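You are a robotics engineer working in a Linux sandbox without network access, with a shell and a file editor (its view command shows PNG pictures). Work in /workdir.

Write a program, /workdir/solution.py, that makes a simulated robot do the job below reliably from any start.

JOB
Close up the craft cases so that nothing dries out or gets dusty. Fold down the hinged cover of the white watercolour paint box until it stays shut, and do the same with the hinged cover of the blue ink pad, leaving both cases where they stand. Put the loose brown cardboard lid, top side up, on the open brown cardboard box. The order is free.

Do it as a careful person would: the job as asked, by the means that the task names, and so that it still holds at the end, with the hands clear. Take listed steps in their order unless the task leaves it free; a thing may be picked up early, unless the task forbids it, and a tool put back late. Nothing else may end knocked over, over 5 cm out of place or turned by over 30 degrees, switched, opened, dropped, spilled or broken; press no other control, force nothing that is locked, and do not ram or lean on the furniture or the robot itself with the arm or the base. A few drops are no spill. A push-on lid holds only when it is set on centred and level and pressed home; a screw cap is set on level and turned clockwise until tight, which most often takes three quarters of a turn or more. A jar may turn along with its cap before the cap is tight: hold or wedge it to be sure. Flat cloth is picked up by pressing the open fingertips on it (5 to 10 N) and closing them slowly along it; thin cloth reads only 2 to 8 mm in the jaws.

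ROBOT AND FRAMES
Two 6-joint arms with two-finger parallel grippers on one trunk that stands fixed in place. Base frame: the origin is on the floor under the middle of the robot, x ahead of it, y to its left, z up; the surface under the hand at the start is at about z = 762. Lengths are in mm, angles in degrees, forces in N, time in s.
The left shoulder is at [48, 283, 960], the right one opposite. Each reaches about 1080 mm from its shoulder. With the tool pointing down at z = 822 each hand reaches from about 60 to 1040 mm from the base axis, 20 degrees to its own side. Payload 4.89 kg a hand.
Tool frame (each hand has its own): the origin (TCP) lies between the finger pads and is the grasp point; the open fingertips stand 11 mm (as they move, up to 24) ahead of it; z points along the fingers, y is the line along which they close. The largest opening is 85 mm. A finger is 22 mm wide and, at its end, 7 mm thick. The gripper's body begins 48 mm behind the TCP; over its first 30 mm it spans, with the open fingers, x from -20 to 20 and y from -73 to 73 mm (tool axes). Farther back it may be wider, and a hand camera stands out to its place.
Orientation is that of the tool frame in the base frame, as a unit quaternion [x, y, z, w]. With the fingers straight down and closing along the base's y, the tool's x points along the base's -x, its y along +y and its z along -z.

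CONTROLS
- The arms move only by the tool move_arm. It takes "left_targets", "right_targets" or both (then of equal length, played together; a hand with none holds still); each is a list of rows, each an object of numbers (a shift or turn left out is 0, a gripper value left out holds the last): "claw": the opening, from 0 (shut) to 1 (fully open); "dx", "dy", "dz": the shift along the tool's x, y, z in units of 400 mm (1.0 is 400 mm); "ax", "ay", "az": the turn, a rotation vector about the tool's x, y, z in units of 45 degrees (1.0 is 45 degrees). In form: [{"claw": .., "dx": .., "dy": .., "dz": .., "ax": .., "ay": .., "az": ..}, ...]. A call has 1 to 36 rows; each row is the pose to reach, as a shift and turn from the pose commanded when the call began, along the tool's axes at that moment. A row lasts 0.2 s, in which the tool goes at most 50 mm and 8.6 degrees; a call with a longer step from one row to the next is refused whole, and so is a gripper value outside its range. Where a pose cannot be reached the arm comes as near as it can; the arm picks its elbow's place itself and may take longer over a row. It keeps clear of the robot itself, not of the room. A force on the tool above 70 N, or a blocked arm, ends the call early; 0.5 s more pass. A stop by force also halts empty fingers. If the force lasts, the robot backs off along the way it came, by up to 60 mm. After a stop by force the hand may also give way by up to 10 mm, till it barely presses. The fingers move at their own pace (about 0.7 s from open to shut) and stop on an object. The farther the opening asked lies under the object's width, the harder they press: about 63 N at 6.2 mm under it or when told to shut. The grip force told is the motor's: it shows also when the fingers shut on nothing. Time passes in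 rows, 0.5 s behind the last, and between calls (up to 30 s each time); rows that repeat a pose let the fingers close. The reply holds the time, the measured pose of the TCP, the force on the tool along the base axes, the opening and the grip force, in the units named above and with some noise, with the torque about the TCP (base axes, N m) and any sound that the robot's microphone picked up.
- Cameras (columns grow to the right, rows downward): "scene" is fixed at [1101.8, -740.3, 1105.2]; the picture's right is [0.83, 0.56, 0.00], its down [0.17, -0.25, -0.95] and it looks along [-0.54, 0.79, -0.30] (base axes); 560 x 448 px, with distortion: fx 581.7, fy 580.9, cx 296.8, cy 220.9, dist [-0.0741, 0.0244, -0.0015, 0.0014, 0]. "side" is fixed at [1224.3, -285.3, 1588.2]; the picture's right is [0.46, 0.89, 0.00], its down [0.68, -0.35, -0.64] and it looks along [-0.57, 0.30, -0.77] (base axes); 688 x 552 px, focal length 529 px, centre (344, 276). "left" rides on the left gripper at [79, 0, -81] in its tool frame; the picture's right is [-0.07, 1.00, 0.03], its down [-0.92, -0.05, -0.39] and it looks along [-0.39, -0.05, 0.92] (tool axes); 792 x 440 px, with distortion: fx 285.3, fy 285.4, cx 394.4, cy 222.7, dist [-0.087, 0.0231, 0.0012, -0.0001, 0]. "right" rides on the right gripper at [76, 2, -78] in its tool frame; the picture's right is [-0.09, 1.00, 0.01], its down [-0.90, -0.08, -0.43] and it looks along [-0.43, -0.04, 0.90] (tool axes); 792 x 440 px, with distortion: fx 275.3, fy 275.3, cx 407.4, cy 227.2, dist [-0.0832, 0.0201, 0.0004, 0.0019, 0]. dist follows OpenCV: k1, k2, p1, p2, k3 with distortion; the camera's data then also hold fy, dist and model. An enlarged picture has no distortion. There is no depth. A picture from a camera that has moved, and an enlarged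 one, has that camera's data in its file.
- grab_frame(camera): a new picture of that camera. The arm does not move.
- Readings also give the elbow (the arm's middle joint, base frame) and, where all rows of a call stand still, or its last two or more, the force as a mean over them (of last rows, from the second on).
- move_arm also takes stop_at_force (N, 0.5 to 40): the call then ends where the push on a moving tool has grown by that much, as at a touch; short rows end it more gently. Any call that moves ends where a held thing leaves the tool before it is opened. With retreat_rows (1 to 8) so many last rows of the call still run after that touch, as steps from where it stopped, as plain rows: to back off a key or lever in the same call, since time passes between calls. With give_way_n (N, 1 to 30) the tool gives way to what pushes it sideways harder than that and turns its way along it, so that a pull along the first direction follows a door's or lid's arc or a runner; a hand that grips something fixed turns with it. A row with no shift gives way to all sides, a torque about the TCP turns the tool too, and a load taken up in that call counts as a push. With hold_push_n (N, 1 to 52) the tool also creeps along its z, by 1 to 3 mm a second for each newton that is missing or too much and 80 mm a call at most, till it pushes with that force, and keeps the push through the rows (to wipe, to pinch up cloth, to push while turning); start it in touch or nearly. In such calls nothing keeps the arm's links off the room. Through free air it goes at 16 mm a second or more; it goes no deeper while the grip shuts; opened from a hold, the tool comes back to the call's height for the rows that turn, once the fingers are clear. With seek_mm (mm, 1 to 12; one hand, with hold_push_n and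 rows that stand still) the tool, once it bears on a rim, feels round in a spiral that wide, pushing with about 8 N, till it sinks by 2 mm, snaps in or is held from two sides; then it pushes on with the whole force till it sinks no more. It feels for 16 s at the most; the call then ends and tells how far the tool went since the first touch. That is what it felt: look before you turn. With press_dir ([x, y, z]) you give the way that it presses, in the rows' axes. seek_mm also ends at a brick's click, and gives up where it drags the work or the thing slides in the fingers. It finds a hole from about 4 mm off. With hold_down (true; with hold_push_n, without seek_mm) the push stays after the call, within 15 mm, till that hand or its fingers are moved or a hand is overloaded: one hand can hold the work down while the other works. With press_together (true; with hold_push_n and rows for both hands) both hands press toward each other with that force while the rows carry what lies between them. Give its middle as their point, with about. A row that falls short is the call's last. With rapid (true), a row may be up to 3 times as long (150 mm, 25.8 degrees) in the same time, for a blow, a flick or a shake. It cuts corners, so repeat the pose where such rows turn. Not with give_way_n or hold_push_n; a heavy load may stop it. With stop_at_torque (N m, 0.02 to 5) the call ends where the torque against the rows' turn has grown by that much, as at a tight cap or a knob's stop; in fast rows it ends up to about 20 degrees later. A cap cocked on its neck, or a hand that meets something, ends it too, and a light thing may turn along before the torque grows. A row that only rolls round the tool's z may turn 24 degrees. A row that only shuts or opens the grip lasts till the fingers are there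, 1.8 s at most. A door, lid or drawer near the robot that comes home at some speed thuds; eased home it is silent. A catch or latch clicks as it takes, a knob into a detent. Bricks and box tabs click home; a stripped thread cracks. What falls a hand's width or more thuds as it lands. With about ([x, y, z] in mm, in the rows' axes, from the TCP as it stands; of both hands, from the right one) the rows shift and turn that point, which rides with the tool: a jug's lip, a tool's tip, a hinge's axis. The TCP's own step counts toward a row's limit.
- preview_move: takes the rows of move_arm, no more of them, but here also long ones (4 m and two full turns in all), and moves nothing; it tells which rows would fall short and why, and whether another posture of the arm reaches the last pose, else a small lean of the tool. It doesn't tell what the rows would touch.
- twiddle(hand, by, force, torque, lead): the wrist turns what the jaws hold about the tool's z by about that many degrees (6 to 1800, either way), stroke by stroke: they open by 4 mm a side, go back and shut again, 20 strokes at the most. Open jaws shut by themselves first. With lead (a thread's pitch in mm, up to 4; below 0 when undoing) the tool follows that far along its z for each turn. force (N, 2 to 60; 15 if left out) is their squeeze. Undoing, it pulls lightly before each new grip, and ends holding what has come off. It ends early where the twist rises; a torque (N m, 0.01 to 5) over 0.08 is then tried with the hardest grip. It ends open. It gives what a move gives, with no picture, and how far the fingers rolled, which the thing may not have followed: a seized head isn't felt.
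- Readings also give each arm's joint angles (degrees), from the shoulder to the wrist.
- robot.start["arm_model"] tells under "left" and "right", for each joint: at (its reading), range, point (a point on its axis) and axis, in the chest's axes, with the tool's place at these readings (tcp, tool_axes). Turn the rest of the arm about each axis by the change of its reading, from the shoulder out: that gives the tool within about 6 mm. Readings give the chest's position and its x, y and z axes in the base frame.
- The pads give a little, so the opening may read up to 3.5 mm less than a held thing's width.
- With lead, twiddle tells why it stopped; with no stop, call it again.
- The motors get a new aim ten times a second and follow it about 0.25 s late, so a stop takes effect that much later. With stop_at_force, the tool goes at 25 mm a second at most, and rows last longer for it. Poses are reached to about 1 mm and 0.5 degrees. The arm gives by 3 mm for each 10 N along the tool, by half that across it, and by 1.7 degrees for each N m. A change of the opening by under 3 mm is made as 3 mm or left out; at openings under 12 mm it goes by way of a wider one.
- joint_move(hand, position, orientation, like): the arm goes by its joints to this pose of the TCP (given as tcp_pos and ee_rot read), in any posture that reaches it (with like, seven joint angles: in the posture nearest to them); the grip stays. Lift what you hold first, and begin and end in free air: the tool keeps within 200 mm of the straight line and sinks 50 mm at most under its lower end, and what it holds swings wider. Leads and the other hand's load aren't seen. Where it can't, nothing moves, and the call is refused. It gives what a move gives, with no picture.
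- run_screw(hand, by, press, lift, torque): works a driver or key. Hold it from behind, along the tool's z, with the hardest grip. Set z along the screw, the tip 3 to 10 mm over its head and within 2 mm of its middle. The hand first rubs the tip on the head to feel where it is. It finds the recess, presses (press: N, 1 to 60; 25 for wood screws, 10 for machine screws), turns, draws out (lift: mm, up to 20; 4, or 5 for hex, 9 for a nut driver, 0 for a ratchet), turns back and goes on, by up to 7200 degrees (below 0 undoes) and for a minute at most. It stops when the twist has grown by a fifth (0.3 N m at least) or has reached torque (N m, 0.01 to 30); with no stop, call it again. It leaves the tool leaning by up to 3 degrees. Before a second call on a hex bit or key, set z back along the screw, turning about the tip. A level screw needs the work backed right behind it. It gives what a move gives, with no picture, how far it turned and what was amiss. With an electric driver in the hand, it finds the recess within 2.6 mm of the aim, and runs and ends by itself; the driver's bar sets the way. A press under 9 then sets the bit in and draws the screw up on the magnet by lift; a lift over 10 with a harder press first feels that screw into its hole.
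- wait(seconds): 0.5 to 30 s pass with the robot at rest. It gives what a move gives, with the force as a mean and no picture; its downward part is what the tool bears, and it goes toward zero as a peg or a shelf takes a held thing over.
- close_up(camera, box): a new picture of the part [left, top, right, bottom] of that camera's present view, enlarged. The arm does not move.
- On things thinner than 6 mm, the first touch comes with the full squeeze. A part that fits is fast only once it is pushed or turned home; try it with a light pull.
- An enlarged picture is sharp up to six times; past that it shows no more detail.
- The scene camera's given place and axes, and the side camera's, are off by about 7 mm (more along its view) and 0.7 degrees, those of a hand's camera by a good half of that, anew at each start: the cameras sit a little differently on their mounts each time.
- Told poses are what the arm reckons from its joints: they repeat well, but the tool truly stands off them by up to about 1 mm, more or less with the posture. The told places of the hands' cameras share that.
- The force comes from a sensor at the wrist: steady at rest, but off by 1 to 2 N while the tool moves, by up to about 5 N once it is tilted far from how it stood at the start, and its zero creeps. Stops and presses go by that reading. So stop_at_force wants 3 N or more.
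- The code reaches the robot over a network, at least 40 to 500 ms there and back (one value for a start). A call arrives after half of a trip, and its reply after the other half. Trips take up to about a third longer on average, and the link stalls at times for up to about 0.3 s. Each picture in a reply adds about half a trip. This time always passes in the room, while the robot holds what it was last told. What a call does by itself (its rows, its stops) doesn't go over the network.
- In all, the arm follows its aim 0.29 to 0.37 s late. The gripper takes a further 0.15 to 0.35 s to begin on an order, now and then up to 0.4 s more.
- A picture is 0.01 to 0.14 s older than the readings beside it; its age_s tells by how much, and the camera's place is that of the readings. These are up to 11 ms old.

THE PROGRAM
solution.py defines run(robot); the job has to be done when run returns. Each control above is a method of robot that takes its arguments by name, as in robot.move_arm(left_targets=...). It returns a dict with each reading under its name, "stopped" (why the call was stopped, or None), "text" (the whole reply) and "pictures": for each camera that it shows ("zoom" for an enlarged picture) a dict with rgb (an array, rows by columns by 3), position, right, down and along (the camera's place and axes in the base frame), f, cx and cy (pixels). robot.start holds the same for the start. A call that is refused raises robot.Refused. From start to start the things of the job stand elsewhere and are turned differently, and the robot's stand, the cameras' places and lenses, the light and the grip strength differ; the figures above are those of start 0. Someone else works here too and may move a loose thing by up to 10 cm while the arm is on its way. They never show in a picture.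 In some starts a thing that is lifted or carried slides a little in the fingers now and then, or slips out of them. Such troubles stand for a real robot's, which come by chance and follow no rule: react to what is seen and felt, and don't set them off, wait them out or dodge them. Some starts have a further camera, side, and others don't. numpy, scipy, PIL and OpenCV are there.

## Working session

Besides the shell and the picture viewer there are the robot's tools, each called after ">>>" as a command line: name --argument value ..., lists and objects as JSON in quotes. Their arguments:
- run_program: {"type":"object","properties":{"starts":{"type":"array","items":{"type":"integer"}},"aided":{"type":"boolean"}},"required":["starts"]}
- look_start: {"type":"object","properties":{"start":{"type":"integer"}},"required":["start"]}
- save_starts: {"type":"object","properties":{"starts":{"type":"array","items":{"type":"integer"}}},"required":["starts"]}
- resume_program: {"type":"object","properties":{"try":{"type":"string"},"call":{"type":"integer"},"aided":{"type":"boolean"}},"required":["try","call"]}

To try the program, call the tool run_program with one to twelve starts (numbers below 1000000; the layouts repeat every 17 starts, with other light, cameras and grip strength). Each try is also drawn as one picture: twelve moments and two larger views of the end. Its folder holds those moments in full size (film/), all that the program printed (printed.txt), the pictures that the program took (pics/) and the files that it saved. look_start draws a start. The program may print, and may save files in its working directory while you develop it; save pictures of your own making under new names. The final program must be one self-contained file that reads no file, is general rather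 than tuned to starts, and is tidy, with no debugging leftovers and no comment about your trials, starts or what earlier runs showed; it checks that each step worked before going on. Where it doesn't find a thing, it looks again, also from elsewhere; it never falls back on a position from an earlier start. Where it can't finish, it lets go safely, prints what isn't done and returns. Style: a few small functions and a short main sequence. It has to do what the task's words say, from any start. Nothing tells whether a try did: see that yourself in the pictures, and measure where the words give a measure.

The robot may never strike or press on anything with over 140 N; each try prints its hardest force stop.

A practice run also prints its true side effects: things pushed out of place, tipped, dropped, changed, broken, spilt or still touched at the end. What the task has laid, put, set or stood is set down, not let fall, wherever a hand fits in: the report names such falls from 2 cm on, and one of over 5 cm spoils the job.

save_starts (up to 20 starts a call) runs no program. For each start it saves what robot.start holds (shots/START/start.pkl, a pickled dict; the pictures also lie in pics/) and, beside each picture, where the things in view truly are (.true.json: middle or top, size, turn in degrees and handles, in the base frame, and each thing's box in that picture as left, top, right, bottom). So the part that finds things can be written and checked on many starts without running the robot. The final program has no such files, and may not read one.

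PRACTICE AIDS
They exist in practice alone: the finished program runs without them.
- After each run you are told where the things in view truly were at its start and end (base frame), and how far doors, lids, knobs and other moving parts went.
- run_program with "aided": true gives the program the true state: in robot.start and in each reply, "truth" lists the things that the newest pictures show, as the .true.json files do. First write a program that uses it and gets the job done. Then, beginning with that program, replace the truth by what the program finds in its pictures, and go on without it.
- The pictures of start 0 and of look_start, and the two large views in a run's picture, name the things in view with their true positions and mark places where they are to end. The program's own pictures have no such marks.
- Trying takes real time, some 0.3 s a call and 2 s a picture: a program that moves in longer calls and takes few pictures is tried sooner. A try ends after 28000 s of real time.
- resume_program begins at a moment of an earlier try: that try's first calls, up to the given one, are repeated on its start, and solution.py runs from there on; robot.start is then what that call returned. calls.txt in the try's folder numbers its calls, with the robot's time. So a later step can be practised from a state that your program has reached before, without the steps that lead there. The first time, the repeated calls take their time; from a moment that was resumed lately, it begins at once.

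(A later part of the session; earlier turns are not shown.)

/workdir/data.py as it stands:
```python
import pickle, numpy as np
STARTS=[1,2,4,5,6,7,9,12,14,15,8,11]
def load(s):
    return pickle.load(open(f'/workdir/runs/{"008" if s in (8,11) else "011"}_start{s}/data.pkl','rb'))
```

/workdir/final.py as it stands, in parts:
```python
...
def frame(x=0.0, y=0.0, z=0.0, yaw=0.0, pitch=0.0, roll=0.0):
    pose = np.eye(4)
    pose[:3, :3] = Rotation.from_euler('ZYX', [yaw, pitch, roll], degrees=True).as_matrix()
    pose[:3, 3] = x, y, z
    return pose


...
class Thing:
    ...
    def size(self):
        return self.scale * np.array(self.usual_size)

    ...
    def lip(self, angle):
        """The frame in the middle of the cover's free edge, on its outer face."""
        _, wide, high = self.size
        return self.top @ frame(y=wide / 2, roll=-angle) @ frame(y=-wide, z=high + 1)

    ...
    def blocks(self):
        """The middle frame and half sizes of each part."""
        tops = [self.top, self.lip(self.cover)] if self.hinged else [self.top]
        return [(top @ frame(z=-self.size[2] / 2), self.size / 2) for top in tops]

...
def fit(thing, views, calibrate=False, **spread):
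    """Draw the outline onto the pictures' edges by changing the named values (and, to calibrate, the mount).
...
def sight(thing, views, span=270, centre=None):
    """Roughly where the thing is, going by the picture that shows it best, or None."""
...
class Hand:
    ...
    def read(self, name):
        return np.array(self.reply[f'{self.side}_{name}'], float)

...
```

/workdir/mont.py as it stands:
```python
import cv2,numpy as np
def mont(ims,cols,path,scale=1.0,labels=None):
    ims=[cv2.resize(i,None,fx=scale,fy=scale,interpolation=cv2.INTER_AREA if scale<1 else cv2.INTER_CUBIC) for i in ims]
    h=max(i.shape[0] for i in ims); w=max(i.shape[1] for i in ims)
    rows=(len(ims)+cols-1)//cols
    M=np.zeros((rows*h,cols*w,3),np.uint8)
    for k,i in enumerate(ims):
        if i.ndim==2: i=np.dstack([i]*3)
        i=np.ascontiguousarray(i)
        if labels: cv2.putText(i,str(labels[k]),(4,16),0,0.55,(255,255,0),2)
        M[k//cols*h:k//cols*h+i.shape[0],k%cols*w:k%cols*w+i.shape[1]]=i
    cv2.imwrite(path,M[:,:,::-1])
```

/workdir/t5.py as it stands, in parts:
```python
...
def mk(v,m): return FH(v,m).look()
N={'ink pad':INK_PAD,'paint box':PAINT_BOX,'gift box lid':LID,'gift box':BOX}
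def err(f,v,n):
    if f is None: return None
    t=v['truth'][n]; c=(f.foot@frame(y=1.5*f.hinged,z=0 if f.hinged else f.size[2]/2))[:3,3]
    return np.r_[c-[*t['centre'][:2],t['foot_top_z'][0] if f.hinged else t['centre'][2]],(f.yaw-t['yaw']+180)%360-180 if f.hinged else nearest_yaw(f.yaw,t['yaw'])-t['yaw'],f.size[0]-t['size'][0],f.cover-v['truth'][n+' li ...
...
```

```bash
cd /workdir && cat vis.py vt.py; cat collect.py
```

```text
from dataclasses import dataclass, replace
from itertools import product

import cv2
import numpy as np
from scipy.spatial.transform import Rotation

X, Y, UP = np.eye(3)
MOUNT_SPREAD = np.array([3, 3, 3, 0.35, 0.35, 0.35])


def turn(axis, degrees=1.0):
    return Rotation.from_rotvec(np.multiply(axis, degrees), degrees=True).as_matrix()


def wrap(angle, period=360.0):
    return (angle + period / 2) % period - period / 2


def cube_edges():
    """Points on the edges of the cube from -1 to 1, and the edges' directions."""
    edges = [(np.roll([t, a, b], axis), np.eye(3)[axis])
             for axis, a, b, t in product(range(3), (-1, 1), (-1, 1), np.linspace(-0.9, 0.9, 20)) if axis < 2 or abs(t) < 0.2]
    return map(np.array, zip(*edges))


SPOTS, WAYS = cube_edges()


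@dataclass
class Thing:
    """A block standing on (x, y, z); a case also has a cover, hinged along its +y side and open by an angle."""
    name: str
    colour: str
    long: float
    wide: float
    high: float
    cover: float = None
    x: float = 0.0
    y: float = 0.0
    z: float = 0.0
    yaw: float = 0.0
    roll: float = 0.0
    pitch: float = 0.0

    @property
    def axes(self):
        return turn(UP, self.yaw) @ turn([self.roll, self.pitch, 0])

    @property
    def top(self):
        return self.at(0, 0, self.high)

    def at(self, *local):
        return np.array([self.x, self.y, self.z]) + self.axes @ local

    def blocks(self):
        """Middle, axes and half sizes of each part."""
        half = np.array([self.long, self.wide, self.high]) / 2
        parts = [(self.at(0, 0, half[2]), self.axes, half)]
        if self.cover is not None:
            axes = self.axes @ turn(X, -self.cover)
            parts.append((self.at(0, half[1], self.high) + axes @ [0, -half[1], half[2] + 1], axes, half))
        return parts

    def outline(self):
        parts = self.blocks()
        return (np.vstack([middle + SPOTS * half @ axes.T for middle, axes, half in parts]),
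                np.vstack([WAYS @ axes.T for _, axes, _ in parts]))


class View:
    """A hand camera's picture. mount corrects the camera's told place; screens are blocks that hide things."""

    def __init__(self, picture, mount, screens):
        self.picture, self.mount, self.screens = picture, mount, screens
        self.axes = np.array([picture['right'], picture['down'], picture['along']])
        smooth = cv2.GaussianBlur(picture['rgb'].astype(np.float32) / 255, (0, 0), 0.7)
        self.lab = cv2.cvtColor(smooth, cv2.COLOR_RGB2Lab)

    def project(self, points, mount=None):
        mount, lens = self.mount if mount is None else mount, self.picture
        local = ((points - lens['position']) @ self.axes.T - mount[:3]) @ turn(mount[3:])
        x, y = np.moveaxis(local[..., :2] / np.maximum(local[..., 2:], 1), -1, 0)
        k1, k2, p1, p2, k3 = lens.get('dist', np.zeros(5))
        r2 = np.minimum(x * x + y * y, 9)
        gain = 1 + r2 * (k1 + r2 * (k2 + r2 * k3))
        u = x * gain + 2 * p1 * x * y + p2 * (r2 + 2 * x * x)
        v = y * gain + 2 * p2 * x * y + p1 * (r2 + 2 * y * y)
        return np.stack([lens['cx'] + lens['f'] * u, lens['cy'] + lens.get('fy', lens['f']) * v], -1)

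    def colours(self, pixels):
        return cv2.remap(self.lab, pixels.astype(np.float32), None, cv2.INTER_LINEAR, borderMode=cv2.BORDER_REPLICATE)

    def sees(self, points, blocks=(), depth=1):
        """Which points lie in the picture with nothing on their line of sight, out to depth times their distance."""
        pixels = self.project(points)
        seen = np.all((pixels > 3) & (pixels < np.array(self.lab.shape[1::-1]) - 4), -1)
        eye = self.picture['position'] + self.mount[:3] @ self.axes
        for middle, axes, half in [*blocks, *self.screens]:
            start, ray = (eye - middle) @ axes, (points - eye) @ axes + 1e-9
            a, b = (0.05 - half - start) / ray, (half - 0.05 - start) / ray
            seen &= np.minimum(a, b).max(-1) > np.minimum(np.maximum(a, b).min(-1), depth)
        return seen

    def edges(self, thing, reach):
        """For each usable outline point: its index, the best edge pixel within reach, the normal and the strength."""
        points, ways = thing.outline()
        usable = self.sees(points, thing.blocks(), np.inf) & (thing.cover is not None)
        usable[-len(SPOTS):] |= self.sees(points[-len(SPOTS):], thing.blocks()) & (SPOTS[:, 2] == 1)
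        index = np.flatnonzero(usable)
        pixels = self.project(points[index])
        if not len(index):
            return index, pixels, pixels, np.zeros(0)
        along = self.project(points[index] + ways[index]) - pixels
        along /= np.linalg.norm(along, axis=1, keepdims=True)
        normal = along[:, ::-1] * [1, -1]
        normal *= np.sign(np.sum(normal * (pixels - self.project(points.mean(0))), 1, keepdims=True))
        steps = np.arange(-reach - 1, reach + 1.1, 0.25) + OUT
        line = pixels[:, None] + steps[:, None] * normal[:, None]
        profile = np.mean([self.colours(line + k * along[:, None]) for k in range(-2, 3)], 0)
        slope = np.linalg.norm((profile[:, 6:] - profile[:, :-6]) * LAB, axis=2) / 1.5
        peaks = slope[:, 1:-1] * (slope[:, 1:-1] >= np.maximum(slope[:, :-2], slope[:, 2:]))
        strength, steps = peaks ** 2 / (peaks ** 2 + G0 ** 2), steps[4:-4]
        best = np.argmax(strength * np.exp(-((steps - OUT) / reach) ** 2), 1)
        return index, pixels + steps[best, None] * normal, normal, strength[np.arange(len(best)), best]

G0 = 2.0
OUT = 1.0
LAB = [0.7, 1, 1]
NOISE = 3.0


def fit(thing, views, calibrate=False, reaches=(14, 10, 7, 5, 4, 3), **spread):
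    """Draw the outline onto the pictures' edges by changing the named values; also tell its support, 0 to 1."""
    first, mount = thing, views[0].mount

    def unpack(v):
        moved = replace(first, **{key: getattr(first, key) + s * d for (key, s), d in zip(spread.items(), v)})
        return moved, v[-6:] * MOUNT_SPREAD if calibrate else mount

    def misses(v):
        moved, trial = unpack(v)
        points = moved.outline()[0]
        return np.concatenate([np.sum((view.project(points[index], trial) - pixels) * normal, 1)
                               for view, (index, pixels, normal, _) in zip(views, found)])

    v = np.r_[np.zeros(len(spread)), mount / MOUNT_SPREAD if calibrate else []]
    for reach in reaches:
        found = [view.edges(thing, reach) for view in views]
        strength = np.concatenate([edges[3] for edges in found])
        miss, step = misses(v), np.zeros(len(v))
        slopes = np.array([misses(v + 0.01 * d) - miss for d in np.eye(len(v))]) / 0.01
        for scale in np.geomspace(reach, reach / 4, 6):
            weighted = slopes * strength / (1 + ((miss + step @ slopes) / scale) ** 2) / NOISE
            step = -np.linalg.solve(weighted @ slopes.T + np.eye(len(v)), weighted @ miss + v)
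        v = v + step
        thing, mount[:] = unpack(v)
    return thing, np.sum(strength * (np.abs(misses(v)) < 1.5)) / max(len(strength), 25)


def has_colour(lab, colour):
    light, a, b = np.moveaxis(lab, -1, 0)
    if colour == 'blue':
        return (b < -4) & (a > -0.1 * b - 3) & (light < 60)
    if colour == 'white':
        return (np.hypot(a, b) < 22) & (light > 45)
    return (b > 4) & (b > 0.9 * a) & (a > -12)


def spot(thing, views, centre, span, count=4):
    """The likeliest places of a rectangle like the thing's top within span of centre, in pictures seen as from above."""
    cell, n = 2.0, int(span / 2.0) + 50
    grid = np.stack(np.meshgrid(np.arange(-n, n + 1), np.arange(-n, n + 1), 0), -1)[:, :, 0] * cell
    plane = grid + [*centre[:2], thing.z + thing.high]
    maps = [np.dstack([lab := view.colours(view.project(plane)), has_colour(lab, thing.colour), view.sees(plane)]).astype(np.float32)
            for view in views]
    half = np.round(np.array([thing.long, thing.wide]) / 2 / cell).astype(int)
    yaws, scores = np.arange(-180, 0, 5), []
    for yaw in yaws:
        warp = cv2.getRotationMatrix2D((n, n), float(yaw), 1)
        total, votes = 0, 0.15
        for flat in maps:
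            lab, flags = (cv2.warpAffine(part, warp, flat.shape[:2]) for part in (flat[..., :3].copy(), flat[..., 3:].copy()))
            coloured, seen = cv2.split(cv2.blur(flags, tuple(2 * half)))
            slope = [np.linalg.norm(cv2.Sobel(lab, -1, 1 - k, k, ksize=3), axis=2) / 8 for k in (0, 1)]
            score = np.minimum(coloured / 0.3, 1) * 0.7 + 0.3
            for k in (0, 1):
                clear = np.maximum(slope[k] - 2 * slope[1 - k], 0)
                side = cv2.blur(cv2.dilate(clear / (clear + 2), np.ones((3, 3))), (1, 2 * half[1]) if k == 0 else (2 * half[0], 1))
                side = np.maximum(side, 0.9 * cv2.dilate(side, np.ones((5, 5))))
                score = score * (np.roll(side, half[k], 1 - k) * np.roll(side, -half[k], 1 - k)).clip(0) ** 0.25
            total, votes = total + score * (seen > 0.97), votes + (seen > 0.97)
        scores.append(cv2.warpAffine((total / votes).astype(np.float32), warp, flat.shape[:2], flags=cv2.WARP_INVERSE_MAP))
    best, places = np.max(scores, 0) * (np.linalg.norm(grid, axis=2) < span), []
    for _ in range(count):
        row, column = np.unravel_index(best.argmax(), best.shape)
        x, y, _ = plane[row, column]
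        places.append((best[row, column], replace(thing, x=x, y=y, yaw=yaws[np.argmax([s[row, column] for s in scores])])))
        cv2.circle(best, (int(column), int(row)), 20, 0, -1)
    return places
from vis import *
import vis
from data import *
from mont import mont
np.set_printoptions(precision=1, suppress=True, linewidth=200)
def fingers(pos, rot, opening):
    tip = np.interp(opening, [0, 45, 85], [25, 22, 13])
    out = [(pos + rot @ [0, s * (opening / 2 + 9), tip - 25], rot, np.array([14, 11, 25.])) for s in (-1, 1)]
    out += [(pos + rot @ [0, s * (opening / 2 + 15), -50], rot, np.array([21, 25, 25.])) for s in (-1, 1)]
    return out + [(pos + rot @ [0, 0, -80], rot, np.array([24, 75, 34.]))]
def mk(v, mount): return View(v['cam'], mount, fingers(v['pos'], v['rot'], v['opening']))
def true_thing(v, n):
    t = v['truth'][n]
    if n.startswith('gift'):
        return Thing(n, 'brown', *t['size'], x=t['centre'][0], y=t['centre'][1], z=t['centre'][2] - t['size'][2] / 2, yaw=t['yaw'])
    th = Thing(n, 'blue' if n=='ink pad' else 'white', t['size'][0], t['size'][1] - 3, 8, v['truth'][n + ' lid']['now'], x=t['centre'][0], y=t['centre'][1], z=t['foot_top_z'][0], yaw=t['yaw'])
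    th.x, th.y, _ = th.at(0, -1.5, 0)
    return th
def draw(view, thing, k=2, size=330):
    im = cv2.resize(view.picture['rgb'], None, fx=k, fy=k, interpolation=cv2.INTER_CUBIC)
    P = thing.outline()[0]; px = view.project(P[view.sees(P, thing.blocks())])
    for p in px: cv2.circle(im, tuple(np.round((p + .5) * k - .5).astype(int)), 1, (0, 255, 0), -1)
    c = view.project(P).mean(0) * k
    return cv2.getRectSubPix(im, (size, size), (float(c[0]), float(c[1])))
def diff(a, b, keys): return np.array([wrap(getattr(a, k) - getattr(b, k), 180) if k == 'yaw' else getattr(a, k) - getattr(b, k) for k in keys])

NOM={'ink pad':Thing('ink pad','blue',110,71,8,100),'paint box':Thing('paint box','white',164,66,8,100),'gift box':Thing('gift box','brown',100,70,40),'gift box lid':Thing('gift box lid','brown',108,78,16)}
import numpy as np, cv2, pickle
from scipy.spatial.transform import Rotation as Rot
np.set_printoptions(precision=1, suppress=True)
UP = np.array([0.0, 0.0, 1.0])
def log(*a): print(*a, file=open('log.txt', 'a'))
def turn(axis, deg): return Rot.from_rotvec(np.asarray(axis, float) * deg, degrees=True).as_matrix()
def down(yaw): return turn(UP, yaw) @ np.diag([-1.0, 1.0, -1.0])
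def wrap(a, period=360.0): return (a + period / 2) % period - period / 2
DATA = []
TRUTH = {}
class Hand:
    def __init__(s, robot, side):
        s.robot, s.side = robot, side
        s.take(robot.start)
        s.aim = s.pos, s.rot
        cam = robot.start['pictures'][side]
        s.eye = s.rot.T @ (cam['position'] - s.pos)
        s.base = np.add(robot.start['arm_model'][side]['point'][0], robot.start['chest position'])
    def take(s, r):
        s.r = r
        s.pos = np.array(r[s.side + '_tcp_pos'], float); s.rot = Rot.from_quat(r[s.side + '_ee_rot']).as_matrix()
        TRUTH.update({t['name']: t for t in r.get('truth', [])})
    def move(s, *poses, step=40.0, claw=None, **kw):
        p0, R0 = s.aim; pts = []
        for p, R in poses:
            p = np.array(p, float); rv = Rot.from_matrix(R0.T @ R).as_rotvec(degrees=True)
            n = max(1, int(np.ceil(max(np.linalg.norm(p - p0) / step, np.linalg.norm(rv) / min(8, step)))))
            pts += [(p0 + (p - p0) * k / n, R0 @ turn(rv, k / n)) for k in range(1, n + 1)]
            p0, R0 = p, R
        for i in range(0, len(pts), 36):
            p0, R0 = s.aim; rows = []
            for p, R in pts[i:i + 36]:
                v = [*R0.T @ (p - p0) / 400, *Rot.from_matrix(R0.T @ R).as_rotvec(degrees=True) / 45]
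                rows.append(dict(zip(('dx', 'dy', 'dz', 'ax', 'ay', 'az'), map(float, v)), **({} if claw is None else {'claw': claw / 85})))
            s.take(s.robot.move_arm(**{s.side + '_targets': rows}, **kw))
            s.aim = (s.pos, s.rot) if s.r['stopped'] else (p, R)
            if np.linalg.norm(s.pos - s.aim[0]) > 3 or 'out of reach' in s.r['text']:
                log('SHORT', s.pos, p, [k for k in s.r if len(k) > 25 and 'joints allow' not in k]); s.aim = (s.pos, s.rot)
            if s.r['stopped']: break
    def say(s, tag):
        r = s.r
        log(tag, r['time'], s.pos, 'err', s.pos - s.aim[0], Rot.from_matrix(s.rot @ s.aim[1].T).as_rotvec(degrees=True), 'F', r[s.side + '_contact_force'], 'open', r[s.side + '_opening'], r[s.side + '_finger_force'], (r['stopped'] or '')[10:58], r.get('heard', ''))
    def snap(s, tag, box=None):
        r = s.robot.grab_frame(camera=s.side) if box is None else s.robot.close_up(camera=s.side, box=box)
        TRUTH.update({t['name']: t for t in r.get('truth', [])})
        cam = next(iter(r['pictures'].values()))
        DATA.append(dict(tag=tag, side=s.side, cam=cam, pos=s.pos, rot=s.rot, opening=s.r[s.side + '_opening'], truth=dict(TRUTH)))
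    def bearing(s, p): return np.degrees(np.arctan2(p[1] - s.base[1], p[0] - s.base[0]))
    def view(s, p, d, yaw, pitch):
        R = down(yaw) @ turn([0, 1, 0], pitch)
        sight = R @ turn([0, 1, 0], -15) @ UP
        s.move(s.lean((p - d * sight - R @ s.eye, R), p), claw=85)
    def lean(s, pose, pivot):
        axis = turn(UP, s.bearing(pivot))[:, 1]
        for a in range(0, 45, 2):
            T = turn(axis, -a); p, R = pivot + T @ (pose[0] - pivot), T @ pose[1]
            w = p - 242 * R[:, 2] - s.base
            if np.hypot(np.sqrt(w[0] ** 2 + w[1] ** 2 - 134 ** 2) - 100, w[2]) < 800: break
        return p, R
def tr(tag, *names):
    log('     ', tag, [(TRUTH[n]['centre'], TRUTH[n].get('yaw'), TRUTH[n].get('tilt', TRUTH[n].get('now'))) for n in names])

def main(robot):
    L, R = Hand(robot, 'left'), Hand(robot, 'right')
    R.move(([680, -400, 1090], down(0))); R.snap('survey')
    L.move(([720, 120, 1090], down(0))); L.snap('survey')
    L.move(([680, 450, 1090], down(0))); L.snap('survey')
    R.move(([600, -100, 1090], down(0))); R.snap('survey')
    for n in ['ink pad', 'paint box']:
        for d, yaw, pitch in [(200, -90, 15), (200, 0, -15), (230, 90, 15)]:
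            c = np.array(TRUTH[n]['centre']) + [15, 0, 55]
            R.view(c, d, R.bearing(c) + yaw, pitch); R.snap(n + ' cal')
        def spot(th, r, t):
            a = np.radians(th)
            return piv + r * (-np.cos(a) * u + np.sin(a) * UP) + t * (np.sin(a) * u + np.cos(a) * UP)
        def pose(th, back=0):
            Rr = turn(v, th - 17 - 90) @ R0
            return spot(th, D - 1, 4) + (8 - back) * Rr[:, 2], Rr
        for back in (80, 45):
            t = TRUTH[n + ' lid']; piv = np.array(t['pivot']); v = np.array(t['axis']); v /= np.linalg.norm(v); u = np.cross(v, UP)
            D = TRUTH[n]['size'][1]; R0 = down(np.degrees(np.arctan2(u[1], u[0])) + 90)
            R.move(R.lean(pose(t['now'], back), pose(t['now'], back)[0]), claw=45)
        R.snap(n + ' over'); tr('before', n, n + ' lid')
        R.move(pose(t['now']), step=5, stop_at_force=4); R.say('in')
        R.move(R.aim, claw=12.5)
        R.move(*[pose(th) for th in np.linspace(t['now'], 60, 9)], step=3, stop_at_force=6); R.say('bent'); tr('bent', n, n + ' lid')
        R.move(R.aim, claw=25)
        R.move(pose(60, 50), step=10); tr('out', n, n + ' lid')
        tip = lambda th: R.lean((spot(th, D - 14, 8) + 7 * u + 24 * UP, R0), spot(th, D - 14, 8))
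        R.move((tip(75)[0] + 20 * UP, tip(75)[1]), claw=0)
        R.move(*[tip(th) for th in range(75, 10, -10)], step=5, stop_at_force=6); R.say('swept'); tr('swept', n, n + ' lid')
        p = spot(0, D - 14, 8) + 24 * UP
        R.move((p + 60 * UP, R0)); R.snap(n + ' swept')
        R.move((p + 12 * UP, R0))
        for f in (12, 25, 40):
            R.move((p - 18 * UP, R0), step=2, stop_at_force=f); R.say(('press', f)); tr(R.pos[2] - TRUTH[n]['foot_top_z'][0], n, n + ' lid')
            if TRUTH[n + ' lid']['now'] < 1: break
        R.move((p + 80 * UP, R0)); R.snap(n + ' shut')
    R.move(([600, -400, 1000], down(0)))
    for n in ('gift box', 'gift box lid'):
        for d, yaw, pitch in [(250, 90, 15), (170, 0, -15), (200, -90, 15)][::1 if n == 'gift box' else -1]:
            c = np.array(TRUTH[n]['centre']); c[2] = TRUTH[n]['foot_top_z'][1]
            L.view(c, d + 30 * (pitch < 0), L.bearing(c) + yaw, pitch); L.snap(n + ' cal'); tr('cal', n)
    for h in (60, 22):
        lid, box = TRUTH['gift box lid'], TRUTH['gift box']
        c = np.array(lid['centre']); c[2] = lid['foot_top_z'][0] + 11 + 6
        yl = L.bearing(c) + wrap(lid['yaw'] - L.bearing(c), 180); Rl = down(yl)
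        L.move((c + h * UP, Rl)); L.say('hover'); L.snap('pregrasp'); tr('', 'gift box lid')
    L.move((c - 10 * UP, Rl), step=3, stop_at_force=3); L.say('touch'); log('tip', L.pos[2] - lid['foot_top_z'][0])
    L.move((c, Rl))
    for o in np.arange(77.6, 75.9, -0.4):
        L.move(L.aim, claw=o + 4)
        L.move(L.aim, claw=o); L.say(('grip', round(o, 1)))
        if L.r['left_finger_force'] > 3: break
    L.move((c + 48 * UP, Rl), step=10); L.say('lift'); L.snap('lifted'); tr('', 'gift box lid', 'gift box')
    for back in (35, 20):
        box = TRUTH['gift box']
        b = np.array(box['centre']); b[2] = c[2] + 40
        Rb = down(L.bearing(b) + wrap(box['yaw'] - L.bearing(b), 180))
        L.move((b + 8 * UP - back * Rb[:, 0], Rb), step=25); L.say('over'); L.snap('over box'); tr('', 'gift box lid', 'gift box')
    ex, ey = Rb[:, 0], Rb[:, 1]
    A = 51 * ex + 36 * ey - 17 * UP
    def tilted(f, off, dz):
        T = turn(np.cross(UP, ex), 5.5 * f) @ turn(np.cross(UP, ey), 7.5 * f)
        return b + A + off * (ex + ey) + dz * UP - T @ A, T @ Rb
    L.move(tilted(1, 4, 5), step=8); L.say('tilt')
    L.move(tilted(1, 4, -6), step=3, stop_at_force=3); L.say('dip'); tr('', 'gift box lid', 'gift box')
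    L.move(tilted(1, -3, -6), step=2); L.say('hook'); tr('', 'gift box lid', 'gift box')
    L.move(tilted(1, -2, -6), tilted(0, -2, -6), step=2, stop_at_force=3); L.say('level'); tr('', 'gift box lid', 'gift box')
    p = L.aim[0]
    if PLAY:
        for e, nm in ((ex, 'x'), (ey, 'y')):
            for d in (4, 5.5, 7, -2, -3.5, -5, 0):
                L.move((p + d * e, Rb), step=3)
                log('play', nm, d, np.subtract(TRUTH['gift box lid']['centre'], TRUTH['gift box']['centre']) @ e)
    L.move((p - 14 * UP, Rb), step=2, stop_at_force=3); L.say('home'); L.snap('home'); tr('', 'gift box lid', 'gift box')
    L.move(L.aim, claw=85)
    L.move((p + 80 * UP, Rb), step=15); L.snap('done'); tr('', 'gift box lid', 'gift box')
    L.move(([450, 300, 950], down(0))); R.move(([450, -300, 950], down(0)))
PLAY = False
def run(robot):
    try: main(robot)
    finally: pickle.dump(dict(start=robot.start, views=DATA), open('data.pkl', 'wb'))
```

```bash
cd /workdir && python -c "
from data import *
from mont import mont
D=load(1)
W=D['views']
print([(v['tag'],v['side']) for v in W])
print(W[5]['truth'])
mont([v['cam']['rgb'] for v in W[:24]],4,'v/a.png',0.5,[v['tag'] for v in W[:24]])
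"
```

```text
[('survey', 'right'), ('survey', 'left'), ('survey', 'left'), ('survey', 'right'), ('ink pad cal', 'right'), ('ink pad cal', 'right'), ('ink pad cal', 'right'), ('ink pad over', 'right'), ('ink pad swept', 'right'), ('ink pad shut', 'right'), ('paint box cal', 'right'), ('paint box cal', 'right'), ('paint box cal', 'right'), ('paint box over', 'right'), ('paint box swept', 'right'), ('paint box shut', 'right'), ('gift box cal', 'left'), ('gift box cal', 'left'), ('gift box cal', 'left'), ('gift box lid cal', 'left'), ('gift box lid cal', 'left'), ('gift box lid cal', 'left'), ('pregrasp', 'left'), ('pregrasp', 'left'), ('lifted', 'left'), ('over box', 'left'), ('over box', 'left'), ('home', 'left'), ('done', 'left')]
{'gift box lid': {'name': 'gift box lid', 'centre': [810.0, 596.0, 776.0], 'size': [108.0, 78.0, 16.0], 'yaw': -128.0, 'tilt': 0, 'foot_top_z': [768.0, 784.0]}, 'gift box': {'name': 'gift box', 'centre': [714.0, 382.0, 788.0], 'size': [100.0, 70.0, 40.0], 'yaw': -125.0, 'tilt': 0, 'foot_top_z': [768.0, 808.0]}, 'ink pad lid': {'name': 'ink pad lid', 'centre': [873.0, -247.0, 811.0], 'handles': [[878.0, -247.0, 847.0]], 'moves': 'turns', 'axis': [-0.09, 1.0, 0.0], 'pivot': [861.0, -249.0, 776.0], 'now': 100.2, 'shut_open': [0.0, 180.0]}, 'paint box lid': {'name': 'paint box lid', 'centre': [846.0, 1.0, 808.0], 'handles': [[850.0, 2.0, 841.0]], 'moves': 'turns', 'axis': [-0.09, 1.0, 0.0], 'pivot': [835.0, 0.0, 776.0], 'now': 100.4, 'shut_open': [0.0, 180.0]}, 'ink pad': {'name': 'ink pad', 'centre': [826.0, -252.0, 775.0], 'size': [110.0, 74.0, 14.0], 'yaw': -85.0, 'tilt': 0, 'foot_top_z': [768.0, 782.0]}, 'paint box': {'name': 'paint box', 'centre': [803.0, -3.0, 774.0], 'size': [163.0, 68.0, 11.0], 'yaw': -85.0, 'tilt': 0, 'foot_top_z': [768.0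, 779.0]}, 'paper circle': {'name': 'paper circle', 'centre': [992.0, -387.0, 769.0], 'corners': [[1013.0, -404.0, 769.0], [1010.0, -366.0, 769.0], [972.0, -370.0, 769.0], [975.0, -408.0, 769.0]], 'top_z': 769.0, 'own_corners': [[972.0, -370.0, 769.0], [975.0, -408.0, 769.0], [1013.0, -404.0, 769.0], [1010.0, -366.0, 769.0]], 'lies_open': 1.0}, 'pen cap': {'name': 'pen cap', 'centre': [893.0, 363.0, 774.0], 'size': [13.0, 15.0, 36.0], 'yaw': -166.0, 'tilt': 90, 'foot_top_z': [764.0, 784.0]}, 'folded paper strip': {'name': 'folded paper strip', 'centre': [1022.0, 36.0, 772.0], 'corners': [[1098.0, 38.0, 770.0], [1096.0, 70.0, 772.0], [914.0, 26.0, 769.0], [918.0, -1.0, 769.0]], 'top_z': 777.0, 'own_corners': [[918.0, -1.0, 769.0], [1068.0, 33.0, 771.0], [1096.0, 70.0, 772.0], [914.0, 26.0, 769.0]], 'lies_open': 0.94}, 'felt pen': {'name': 'felt pen', 'centre': [880.0, 415.0, 775.0], 'size': [12.0, 12.0, 125.0], 'yaw': -166.0, 'tilt': 90, 'foot_top_z': [766.0, 783.0]}, 'lamp head': {'name': 'lamp head', 'centre': [1036.0, 647.0, 1070.0], 'handles': [[1039.0, 622.0, 1113.0]], 'moves': 'turns', 'axis': [0.99, 0.15, 0.0], 'pivot': [1036.0, 645.0, 1068.0], 'now': 27.6, 'shut_open': [-20.0, 70.0]}, 'glue cap': {'name': 'glue cap', 'centre': [1050.0, -301.0, 842.0], 'size': [24.0, 23.0, 23.0], 'yaw': -85.0, 'tilt': 0, 'foot_top_z': [831.0, 854.0]}, 'glue stick': {'name': 'glue stick', 'centre': [1050.0, -301.0, 811.0], 'size': [22.0, 22.0, 61.0], 'yaw': -85.0, 'tilt': 0, 'foot_top_z': [781.0, 842.0]}, 'glue stick knob': {'name': 'glue stick knob', 'centre': [1050.0, -301.0, 774.0], 'handles': [[1050.0, -301.0, 774.0]], 'moves': 'turns', 'axis': [0.0, 0.0, 1.0], 'pivot': [1050.0, -301.0, 768.0], 'now': -0.0, 'shut_open': [0.0, 360.0]}, 'paper slip': {'name': 'paper slip', 'centre':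 [994.0, -507.0, 769.0], 'corners': [[1039.0, -553.0, 769.0], [1022.0, -449.0, 769.0], [949.0, -461.0, 769.0], [966.0, -565.0, 769.0]], 'top_z': 769.0, 'own_corners': [[949.0, -461.0, 769.0], [966.0, -565.0, 769.0], [1039.0, -553.0, 769.0], [1022.0, -449.0, 769.0]], 'lies_open': 1.0}, 'paper strip': {'name': 'paper strip', 'centre': [1131.0, -138.0, 769.0], 'corners': [[1221.0, -19.0, 769.0], [1198.0, -5.0, 771.0], [1042.0, -257.0, 770.0], [1063.0, -272.0, 769.0]], 'top_z': 771.0, 'own_corners': [[1198.0, -5.0, 771.0], [1042.0, -257.0, 770.0], [1063.0, -272.0, 769.0], [1221.0, -19.0, 769.0]], 'lies_open': 1.0}, 'jar cap': {'name': 'jar cap', 'centre': [1171.0, -185.0, 803.0], 'size': [28.0, 28.0, 12.0], 'yaw': -85.0, 'tilt': 0, 'foot_top_z': [796.0, 809.0]}, 'paint jar': {'name': 'paint jar', 'centre': [1160.0, -156.0, 788.0], 'size': [27.0, 27.0, 39.0], 'yaw': -85.0, 'tilt': 0, 'foot_top_z': [768.0, 807.0]}}
```

View /workdir/v/a.png

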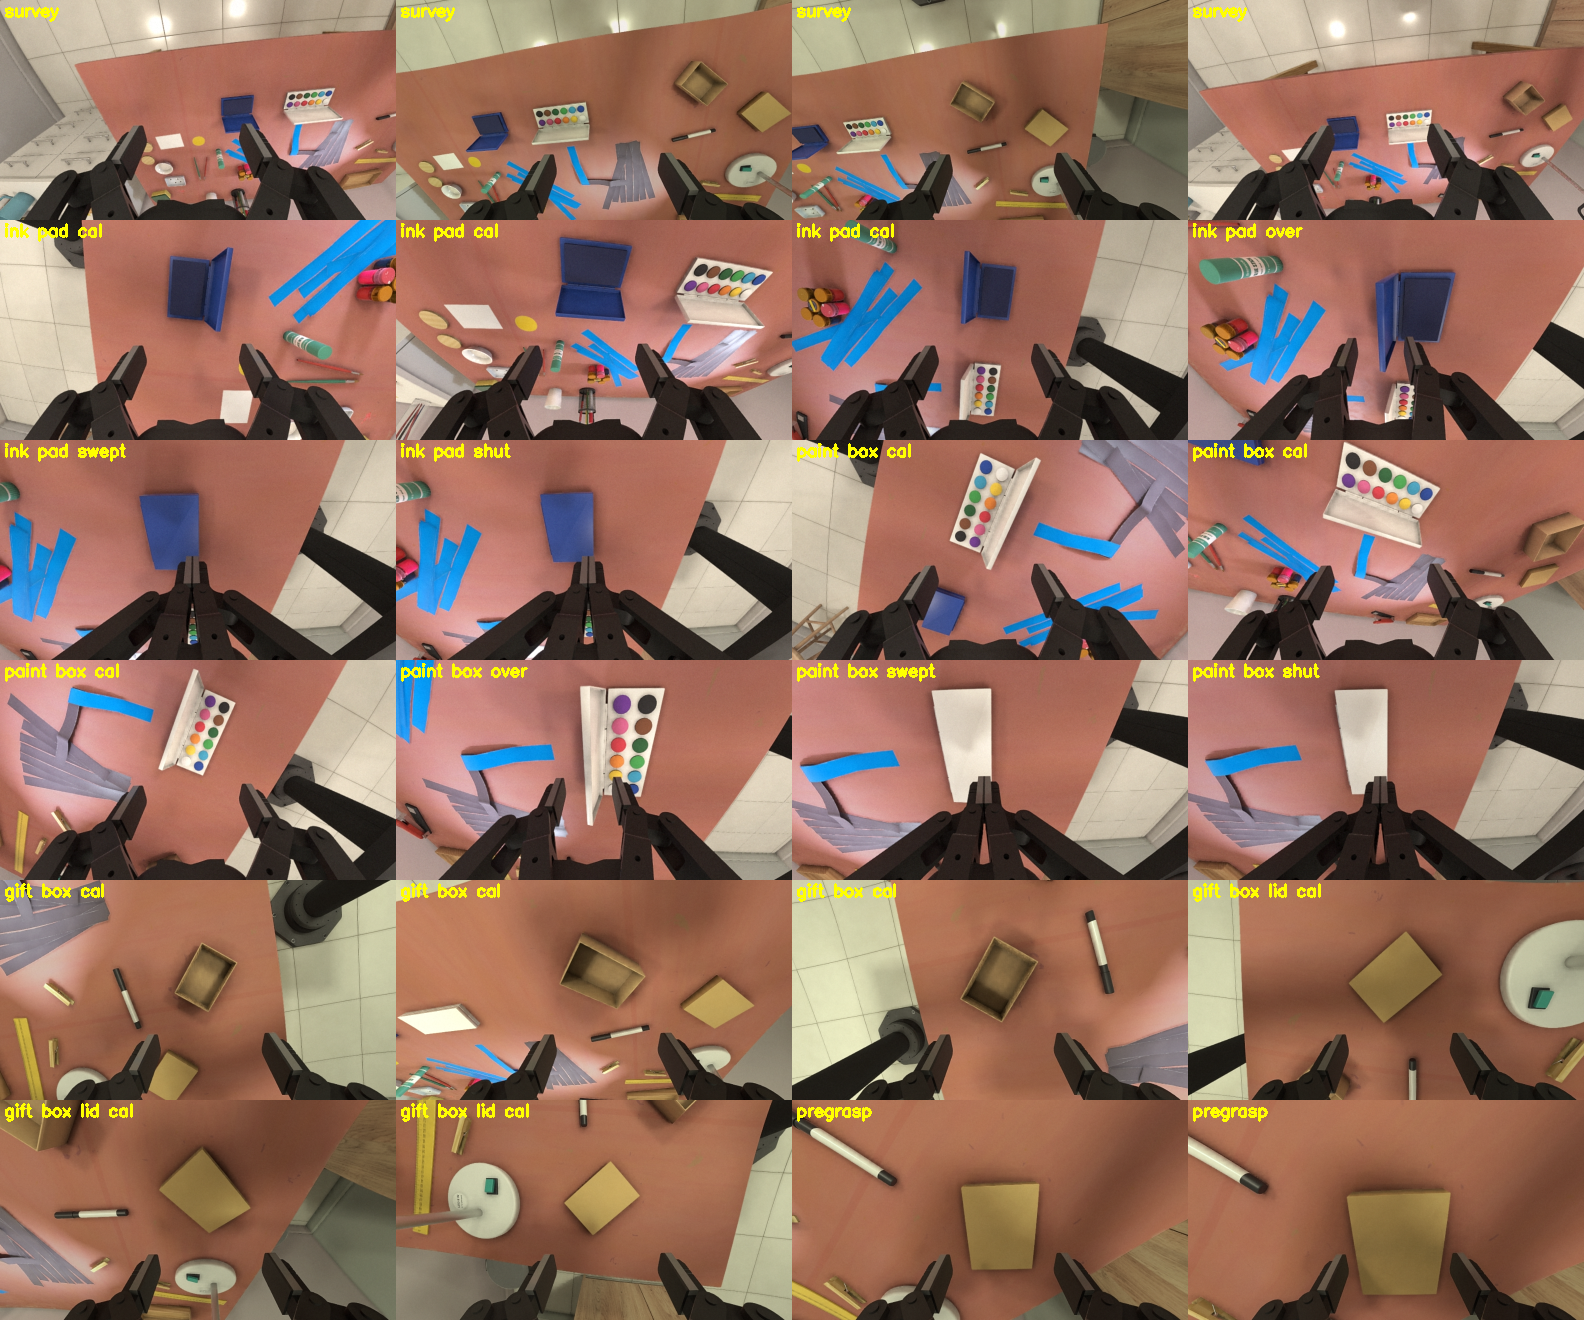

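```bash
cd /workdir && cat > t6.py <<'EOF'
from t5 import *
import final, sys
for G in (6,20,60):
  final.G1=G
  print('G1',G)
  for s in STARTS[:5]:
    D=load(s); W=D['views']
    for n in ('ink pad','paint box'):
        T=N[n]; m=np.zeros(6)
        vs=[v for v in W if v['tag']==n+' cal']; V=[mk(v,m) for v in vs]
        place=sight(T,V[-1:],170,vs[0]['truth'][n]['centre'])
        out=[]
        for half_turn, cover in product((0, 180), (3, 55, 80, 100, 120)):
            guess = replace(place, yaw=place.yaw - half_turn, cover=cover)
            guess, _ = fit(guess, V, True, x=15, y=15, z=20, yaw=5, scale=0.04)
            f, sup = fit(guess, V, True, x=5, y=5, z=5, yaw=3, scale=0.04, cover=10)
            out.append((np.sum(np.concatenate(sup)-0.5*0-0.3),cover,[round(float(x.mean()),2) for x in sup],err(f,vs[0],n)))
        out.sort(key=lambda o:-o[0])
        bad=[o for o in out if abs(o[3][-1])>10 or abs(o[3][3])>10][0]
        print(s,n,round(out[0][0]),*out[0][1:],'| n good',sum(abs(o[3]).max()<4 for o in out),'|',round(bad[0]),*bad[1:3])
EOF
time python t6.py
```

```text
G1 6
1 ink pad 88 100 [0.56, 0.32, 0.56] [ 0.8 -0.4 15.4  0.2 -3.6  0.7] | n good 0 | 83 3 [0.63, 0.33, 0.62]
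1 paint box 125 100 [0.56, 0.55, 0.56] [-0.2 -0.4  0.5  0.3  2.2 -0.4] | n good 1 | 107 3 [0.62, 0.5, 0.63]
2 ink pad 134 100 [0.57, 0.57, 0.56] [ 0.2  0.8  2.5 -0.3 -2.9  0.8] | n good 1 | 102 3 [0.62, 0.47, 0.63]
2 paint box 113 3 [0.66, 0.53, 0.65] [  -2.5   -0.2    4.4  179.9   -4.9 -112.6] | n good 0 | 113 3 [0.66, 0.53, 0.65]
4 ink pad 123 100 [0.55, 0.56, 0.54] [-0.  -0.1  0.9 -0.2 -0.4  0.8] | n good 1 | 92 3 [0.49, 0.5, 0.65]
4 paint box 127 100 [0.55, 0.55, 0.58] [ 0.1 -0.4  0.5 -0.2 -0.2 -0.4] | n good 1 | 85 120 [0.43, 0.43, 0.56]
5 ink pad 119 100 [0.54, 0.54, 0.54] [-0.5  1.   0.3  0.2  0.5  1.3] | n good 1 | 95 3 [0.57, 0.47, 0.63]
5 paint box 112 100 [0.55, 0.53, 0.5] [-0.6  0.9 -0.3  0.3  1.3 -0.1] | n good 1 | 106 3 [0.65, 0.49, 0.64]
6 ink pad 138 100 [0.58, 0.59, 0.57] [-0.5 -0.3 -0.2  0.6  1.5  0.6] | n good 1 | 105 120 [0.53, 0.48, 0.53]
6 paint box 132 100 [0.58, 0.55, 0.57] [ 0.3 -0.5 -0.2  0.6  2.6 -0.4] | n good 1 | 106 3 [0.63, 0.48, 0.63]
G1 20
1 ink pad 104 100 [0.51, 0.53, 0.49] [-0.  -0.3  0.5  0.3  1.2  0.8] | n good 1 | 69 3 [0.59, 0.29, 0.58]
1 paint box 95 100 [0.49, 0.49, 0.5] [-0.1 -0.4  0.5  0.3  2.2 -0.4] | n good 1 | 91 3 [0.58, 0.45, 0.6]
2 ink pad 105 100 [0.51, 0.52, 0.5] [ 0.2  0.8  2.5 -0.3 -2.9  0.8] | n good 1 | 87 120 [0.51, 0.41, 0.51]
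2 paint box 104 3 [0.63, 0.5, 0.63] [  -2.5   -0.2    4.3  179.9   -4.9 -112.7] | n good 0 | 104 3 [0.63, 0.5, 0.63]
4 ink pad 93 100 [0.48, 0.5, 0.48] [ 0.  -0.1  0.8 -0.2 -0.4  0.7] | n good 1 | 77 3 [0.45, 0.47, 0.61]
4 paint box 92 100 [0.48, 0.48, 0.51] [ 0.2 -0.5  0.6 -0.2 -0.3 -0.4] | n good 1 | 65 3 [0.42, 0.42, 0.58]
5 ink pad 90 100 [0.48, 0.49, 0.48] [-0.4  1.   0.3  0.3  0.5  1.2] | n good 1 | 77 3 [0.49, 0.44, 0.59]
5 paint box 91 3 [0.6, 0.45, 0.6] [  -3.6    0.8    0.  -179.9    0.5 -111.5] | n good 1 | 91 3 [0.6, 0.45, 0.6]
6 ink pad 117 100 [0.54, 0.55, 0.52] [-0.5 -0.3 -0.2  0.6  1.6  0.6] | n good 1 | 98 3 [0.61, 0.46, 0.62]
6 paint box 103 100 [0.52, 0.49, 0.51] [ 0.4 -0.5 -0.   0.6  2.5 -0.5] | n good 1 | 94 3 [0.61, 0.44, 0.61]
G1 60
1 ink pad 62 100 [0.43, 0.45, 0.4] [ 0.  -0.3  0.5  0.3  1.2  0.8] | n good 1 | 45 3 [0.38, 0.39, 0.5]
1 paint box 66 3 [0.52, 0.38, 0.53] [  -2.8   -0.5    0.2 -179.7    2.3 -105.6] | n good 1 | 66 3 [0.52, 0.38, 0.53]
2 ink pad 57 3 [0.47, 0.38, 0.5] [  -2.5    0.6    2.4  179.8   -2.9 -107.1] | n good 0 | 57 3 [0.47, 0.38, 0.5]
2 paint box 84 3 [0.58, 0.45, 0.57] [  -2.5   -0.2    4.3  179.9   -4.9 -112.7] | n good 0 | 84 3 [0.58, 0.45, 0.57]
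4 ink pad 49 100 [0.39, 0.41, 0.4] [ 0.1 -0.1  0.8 -0.2 -0.3  0.7] | n good 1 | 48 3 [0.37, 0.4, 0.53]
4 paint box 44 100 [0.38, 0.38, 0.41] [ 0.3 -0.4  0.6 -0.2 -0.3 -0.4] | n good 1 | 40 3 [0.36, 0.35, 0.51]
5 ink pad 59 3 [0.47, 0.38, 0.52] [  -3.1    0.9    0.2 -179.8   -0.  -106.5] | n good 1 | 59 3 [0.47, 0.38, 0.52]
5 paint box 61 3 [0.52, 0.37, 0.51] [  -3.6    0.8    0.  -179.9    0.5 -111.5] | n good 1 | 61 3 [0.52, 0.37, 0.51]
6 ink pad 88 100 [0.48, 0.49, 0.47] [-0.4 -0.3 -0.3  0.6  1.7  0.6] | n good 1 | 81 3 [0.56, 0.42, 0.57]
6 paint box 72 3 [0.55, 0.38, 0.55] [  -2.5   -0.6   -0.  -179.5    2.  -108.2] | n good 1 | 72 3 [0.55, 0.38, 0.55]
real	1m4.581s
user	1m4.029s
sys	0m0.307s
```

```bash
cd /workdir && python - <<'EOF'
s=open('final.py').read()
s=s.replace("tops = [self.top, self.lip(self.cover)] if self.hinged else [self.top]","tops = [self.top, self.lip(self.cover) @ frame(y=self.size[1] / 2)] if self.hinged else [self.top]")
open('final.py','w').write(s)
EOF
sed -i 's/-0.5\*0-0.3/-0.5/' t6.py; time python t6.py
```

```text
G1 6
1 ink pad 193 100 [0.9, 0.88, 0.89] [-0.1 -0.3  1.1  0.3  0.7  0.9] | n good 1 | 112 3 [0.9, 0.7, 0.87]
1 paint box 176 120 [0.87, 0.87, 0.83] [-0.3 -0.4  1.   0.3  2.2  0.3] | n good 2 | 80 3 [0.88, 0.71, 0.86]
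2 ink pad 199 120 [0.91, 0.89, 0.9] [ 0.1  0.9  2.4 -0.3 -2.5  1. ] | n good 2 | 114 3 [0.82, 0.85, 0.79]
2 paint box 184 100 [0.88, 0.88, 0.85] [ 0.2  0.   2.3 -0.2 -3.2  0.3] | n good 2 | 80 3 [0.9, 0.67, 0.87]
4 ink pad 178 120 [0.87, 0.84, 0.86] [-0.  -0.2  1.3 -0.2 -0.8  0.9] | n good 2 | 96 3 [0.77, 0.82, 0.72]
4 paint box 166 120 [0.81, 0.83, 0.87] [ 0.1 -0.5  1.1 -0.2 -0.2  0.3] | n good 2 | 79 3 [0.86, 0.68, 0.88]
5 ink pad 174 120 [0.87, 0.84, 0.85] [-0.5  1.   0.5  0.2 -0.   1.2] | n good 2 | 79 3 [0.86, 0.7, 0.86]
5 paint box 155 100 [0.85, 0.82, 0.77] [-0.7  0.9 -0.6  0.3  1.7  0.4] | n good 2 | 68 3 [0.7, 0.79, 0.6]
6 ink pad 200 120 [0.92, 0.89, 0.9] [-0.5 -0.3  0.4  0.6  1.2  0.8] | n good 2 | 119 3 [0.84, 0.87, 0.8]
6 paint box 186 120 [0.89, 0.85, 0.88] [ 0.2 -0.5  0.5  0.5  2.5  0.3] | n good 2 | 82 3 [0.91, 0.65, 0.91]
G1 20
1 ink pad 149 100 [0.81, 0.81, 0.78] [-0.  -0.3  0.8  0.3  0.9  0.9] | n good 1 | 64 3 [0.8, 0.66, 0.78]
1 paint box 123 120 [0.75, 0.76, 0.73] [-0.1 -0.4  0.9  0.3  2.3  0.2] | n good 2 | 59 3 [0.8, 0.63, 0.77]
2 ink pad 156 100 [0.83, 0.81, 0.81] [ 0.2  0.9  2.7 -0.3 -3.   0.9] | n good 1 | 73 3 [0.7, 0.78, 0.65]
2 paint box 141 100 [0.79, 0.8, 0.76] [ 0.3  0.   2.3 -0.2 -3.2  0.1] | n good 2 | 63 3 [0.82, 0.62, 0.81]
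4 ink pad 130 120 [0.76, 0.76, 0.76] [ 0.1 -0.1  1.1 -0.2 -0.7  0.8] | n good 2 | 52 3 [0.62, 0.75, 0.59]
4 paint box 111 120 [0.71, 0.71, 0.75] [ 0.2 -0.5  1.  -0.2 -0.1  0.2] | n good 2 | 54 3 [0.77, 0.59, 0.78]
5 ink pad 126 120 [0.76, 0.74, 0.76] [-0.5  1.  -0.7  0.2  1.3  1. ] | n good 2 | 46 3 [0.58, 0.75, 0.57]
5 paint box 97 100 [0.72, 0.7, 0.66] [-0.6  0.9 -0.6  0.3  1.7  0.3] | n good 2 | 41 3 [0.72, 0.54, 0.72]
6 ink pad 169 120 [0.85, 0.84, 0.83] [-0.5 -0.3  0.2  0.6  1.3  0.8] | n good 2 | 71 3 [0.85, 0.66, 0.82]
6 paint box 137 100 [0.79, 0.76, 0.78] [ 0.3 -0.5  0.5  0.6  2.6  0.1] | n good 2 | 63 3 [0.83, 0.59, 0.82]
G1 60
1 ink pad 83 120 [0.68, 0.69, 0.64] [ 0.1 -0.3  0.8  0.3  0.9  0.8] | n good 2 | 26 3 [0.66, 0.52, 0.63]
1 paint box 53 100 [0.62, 0.61, 0.59] [-0.1 -0.4  0.9  0.3  2.4  0.1] | n good 2 | 39 3 [0.68, 0.61, 0.67]
2 ink pad 84 120 [0.67, 0.68, 0.66] [ 0.2  0.8  2.8 -0.3 -3.1  0.9] | n good 2 | 22 3 [0.63, 0.51, 0.64]
2 paint box 78 100 [0.66, 0.67, 0.64] [ 0.4  0.1  2.5 -0.2 -3.3 -0. ] | n good 2 | 37 3 [0.71, 0.54, 0.71]
4 ink pad 62 120 [0.61, 0.63, 0.63] [ 0.2 -0.1  1.  -0.2 -0.5  0.7] | n good 2 | 16 3 [0.59, 0.49, 0.62]
4 paint box 35 100 [0.56, 0.55, 0.59] [ 0.3 -0.4  1.  -0.2 -0.1  0.1] | n good 2 | 19 3 [0.63, 0.47, 0.65]
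5 ink pad 61 120 [0.62, 0.62, 0.64] [-0.3  1.  -0.9  0.2  1.4  0.8] | n good 2 | -2 3 [0.43, 0.63, 0.45]
5 paint box 20 100 [0.56, 0.54, 0.52] [-0.6  0.9 -0.7  0.3  1.7  0.3] | n good 2 | 6 3 [0.58, 0.44, 0.57]
6 ink pad 120 100 [0.75, 0.74, 0.74] [-0.4 -0.3  0.   0.6  1.5  0.6] | n good 2 | 46 3 [0.75, 0.58, 0.72]
6 paint box 76 120 [0.68, 0.63, 0.66] [ 0.4 -0.5  0.5  0.6  2.7  0. ] | n good 2 | 34 3 [0.72, 0.5, 0.71]
real	1m2.466s
user	1m2.291s
sys	0m0.234s
```

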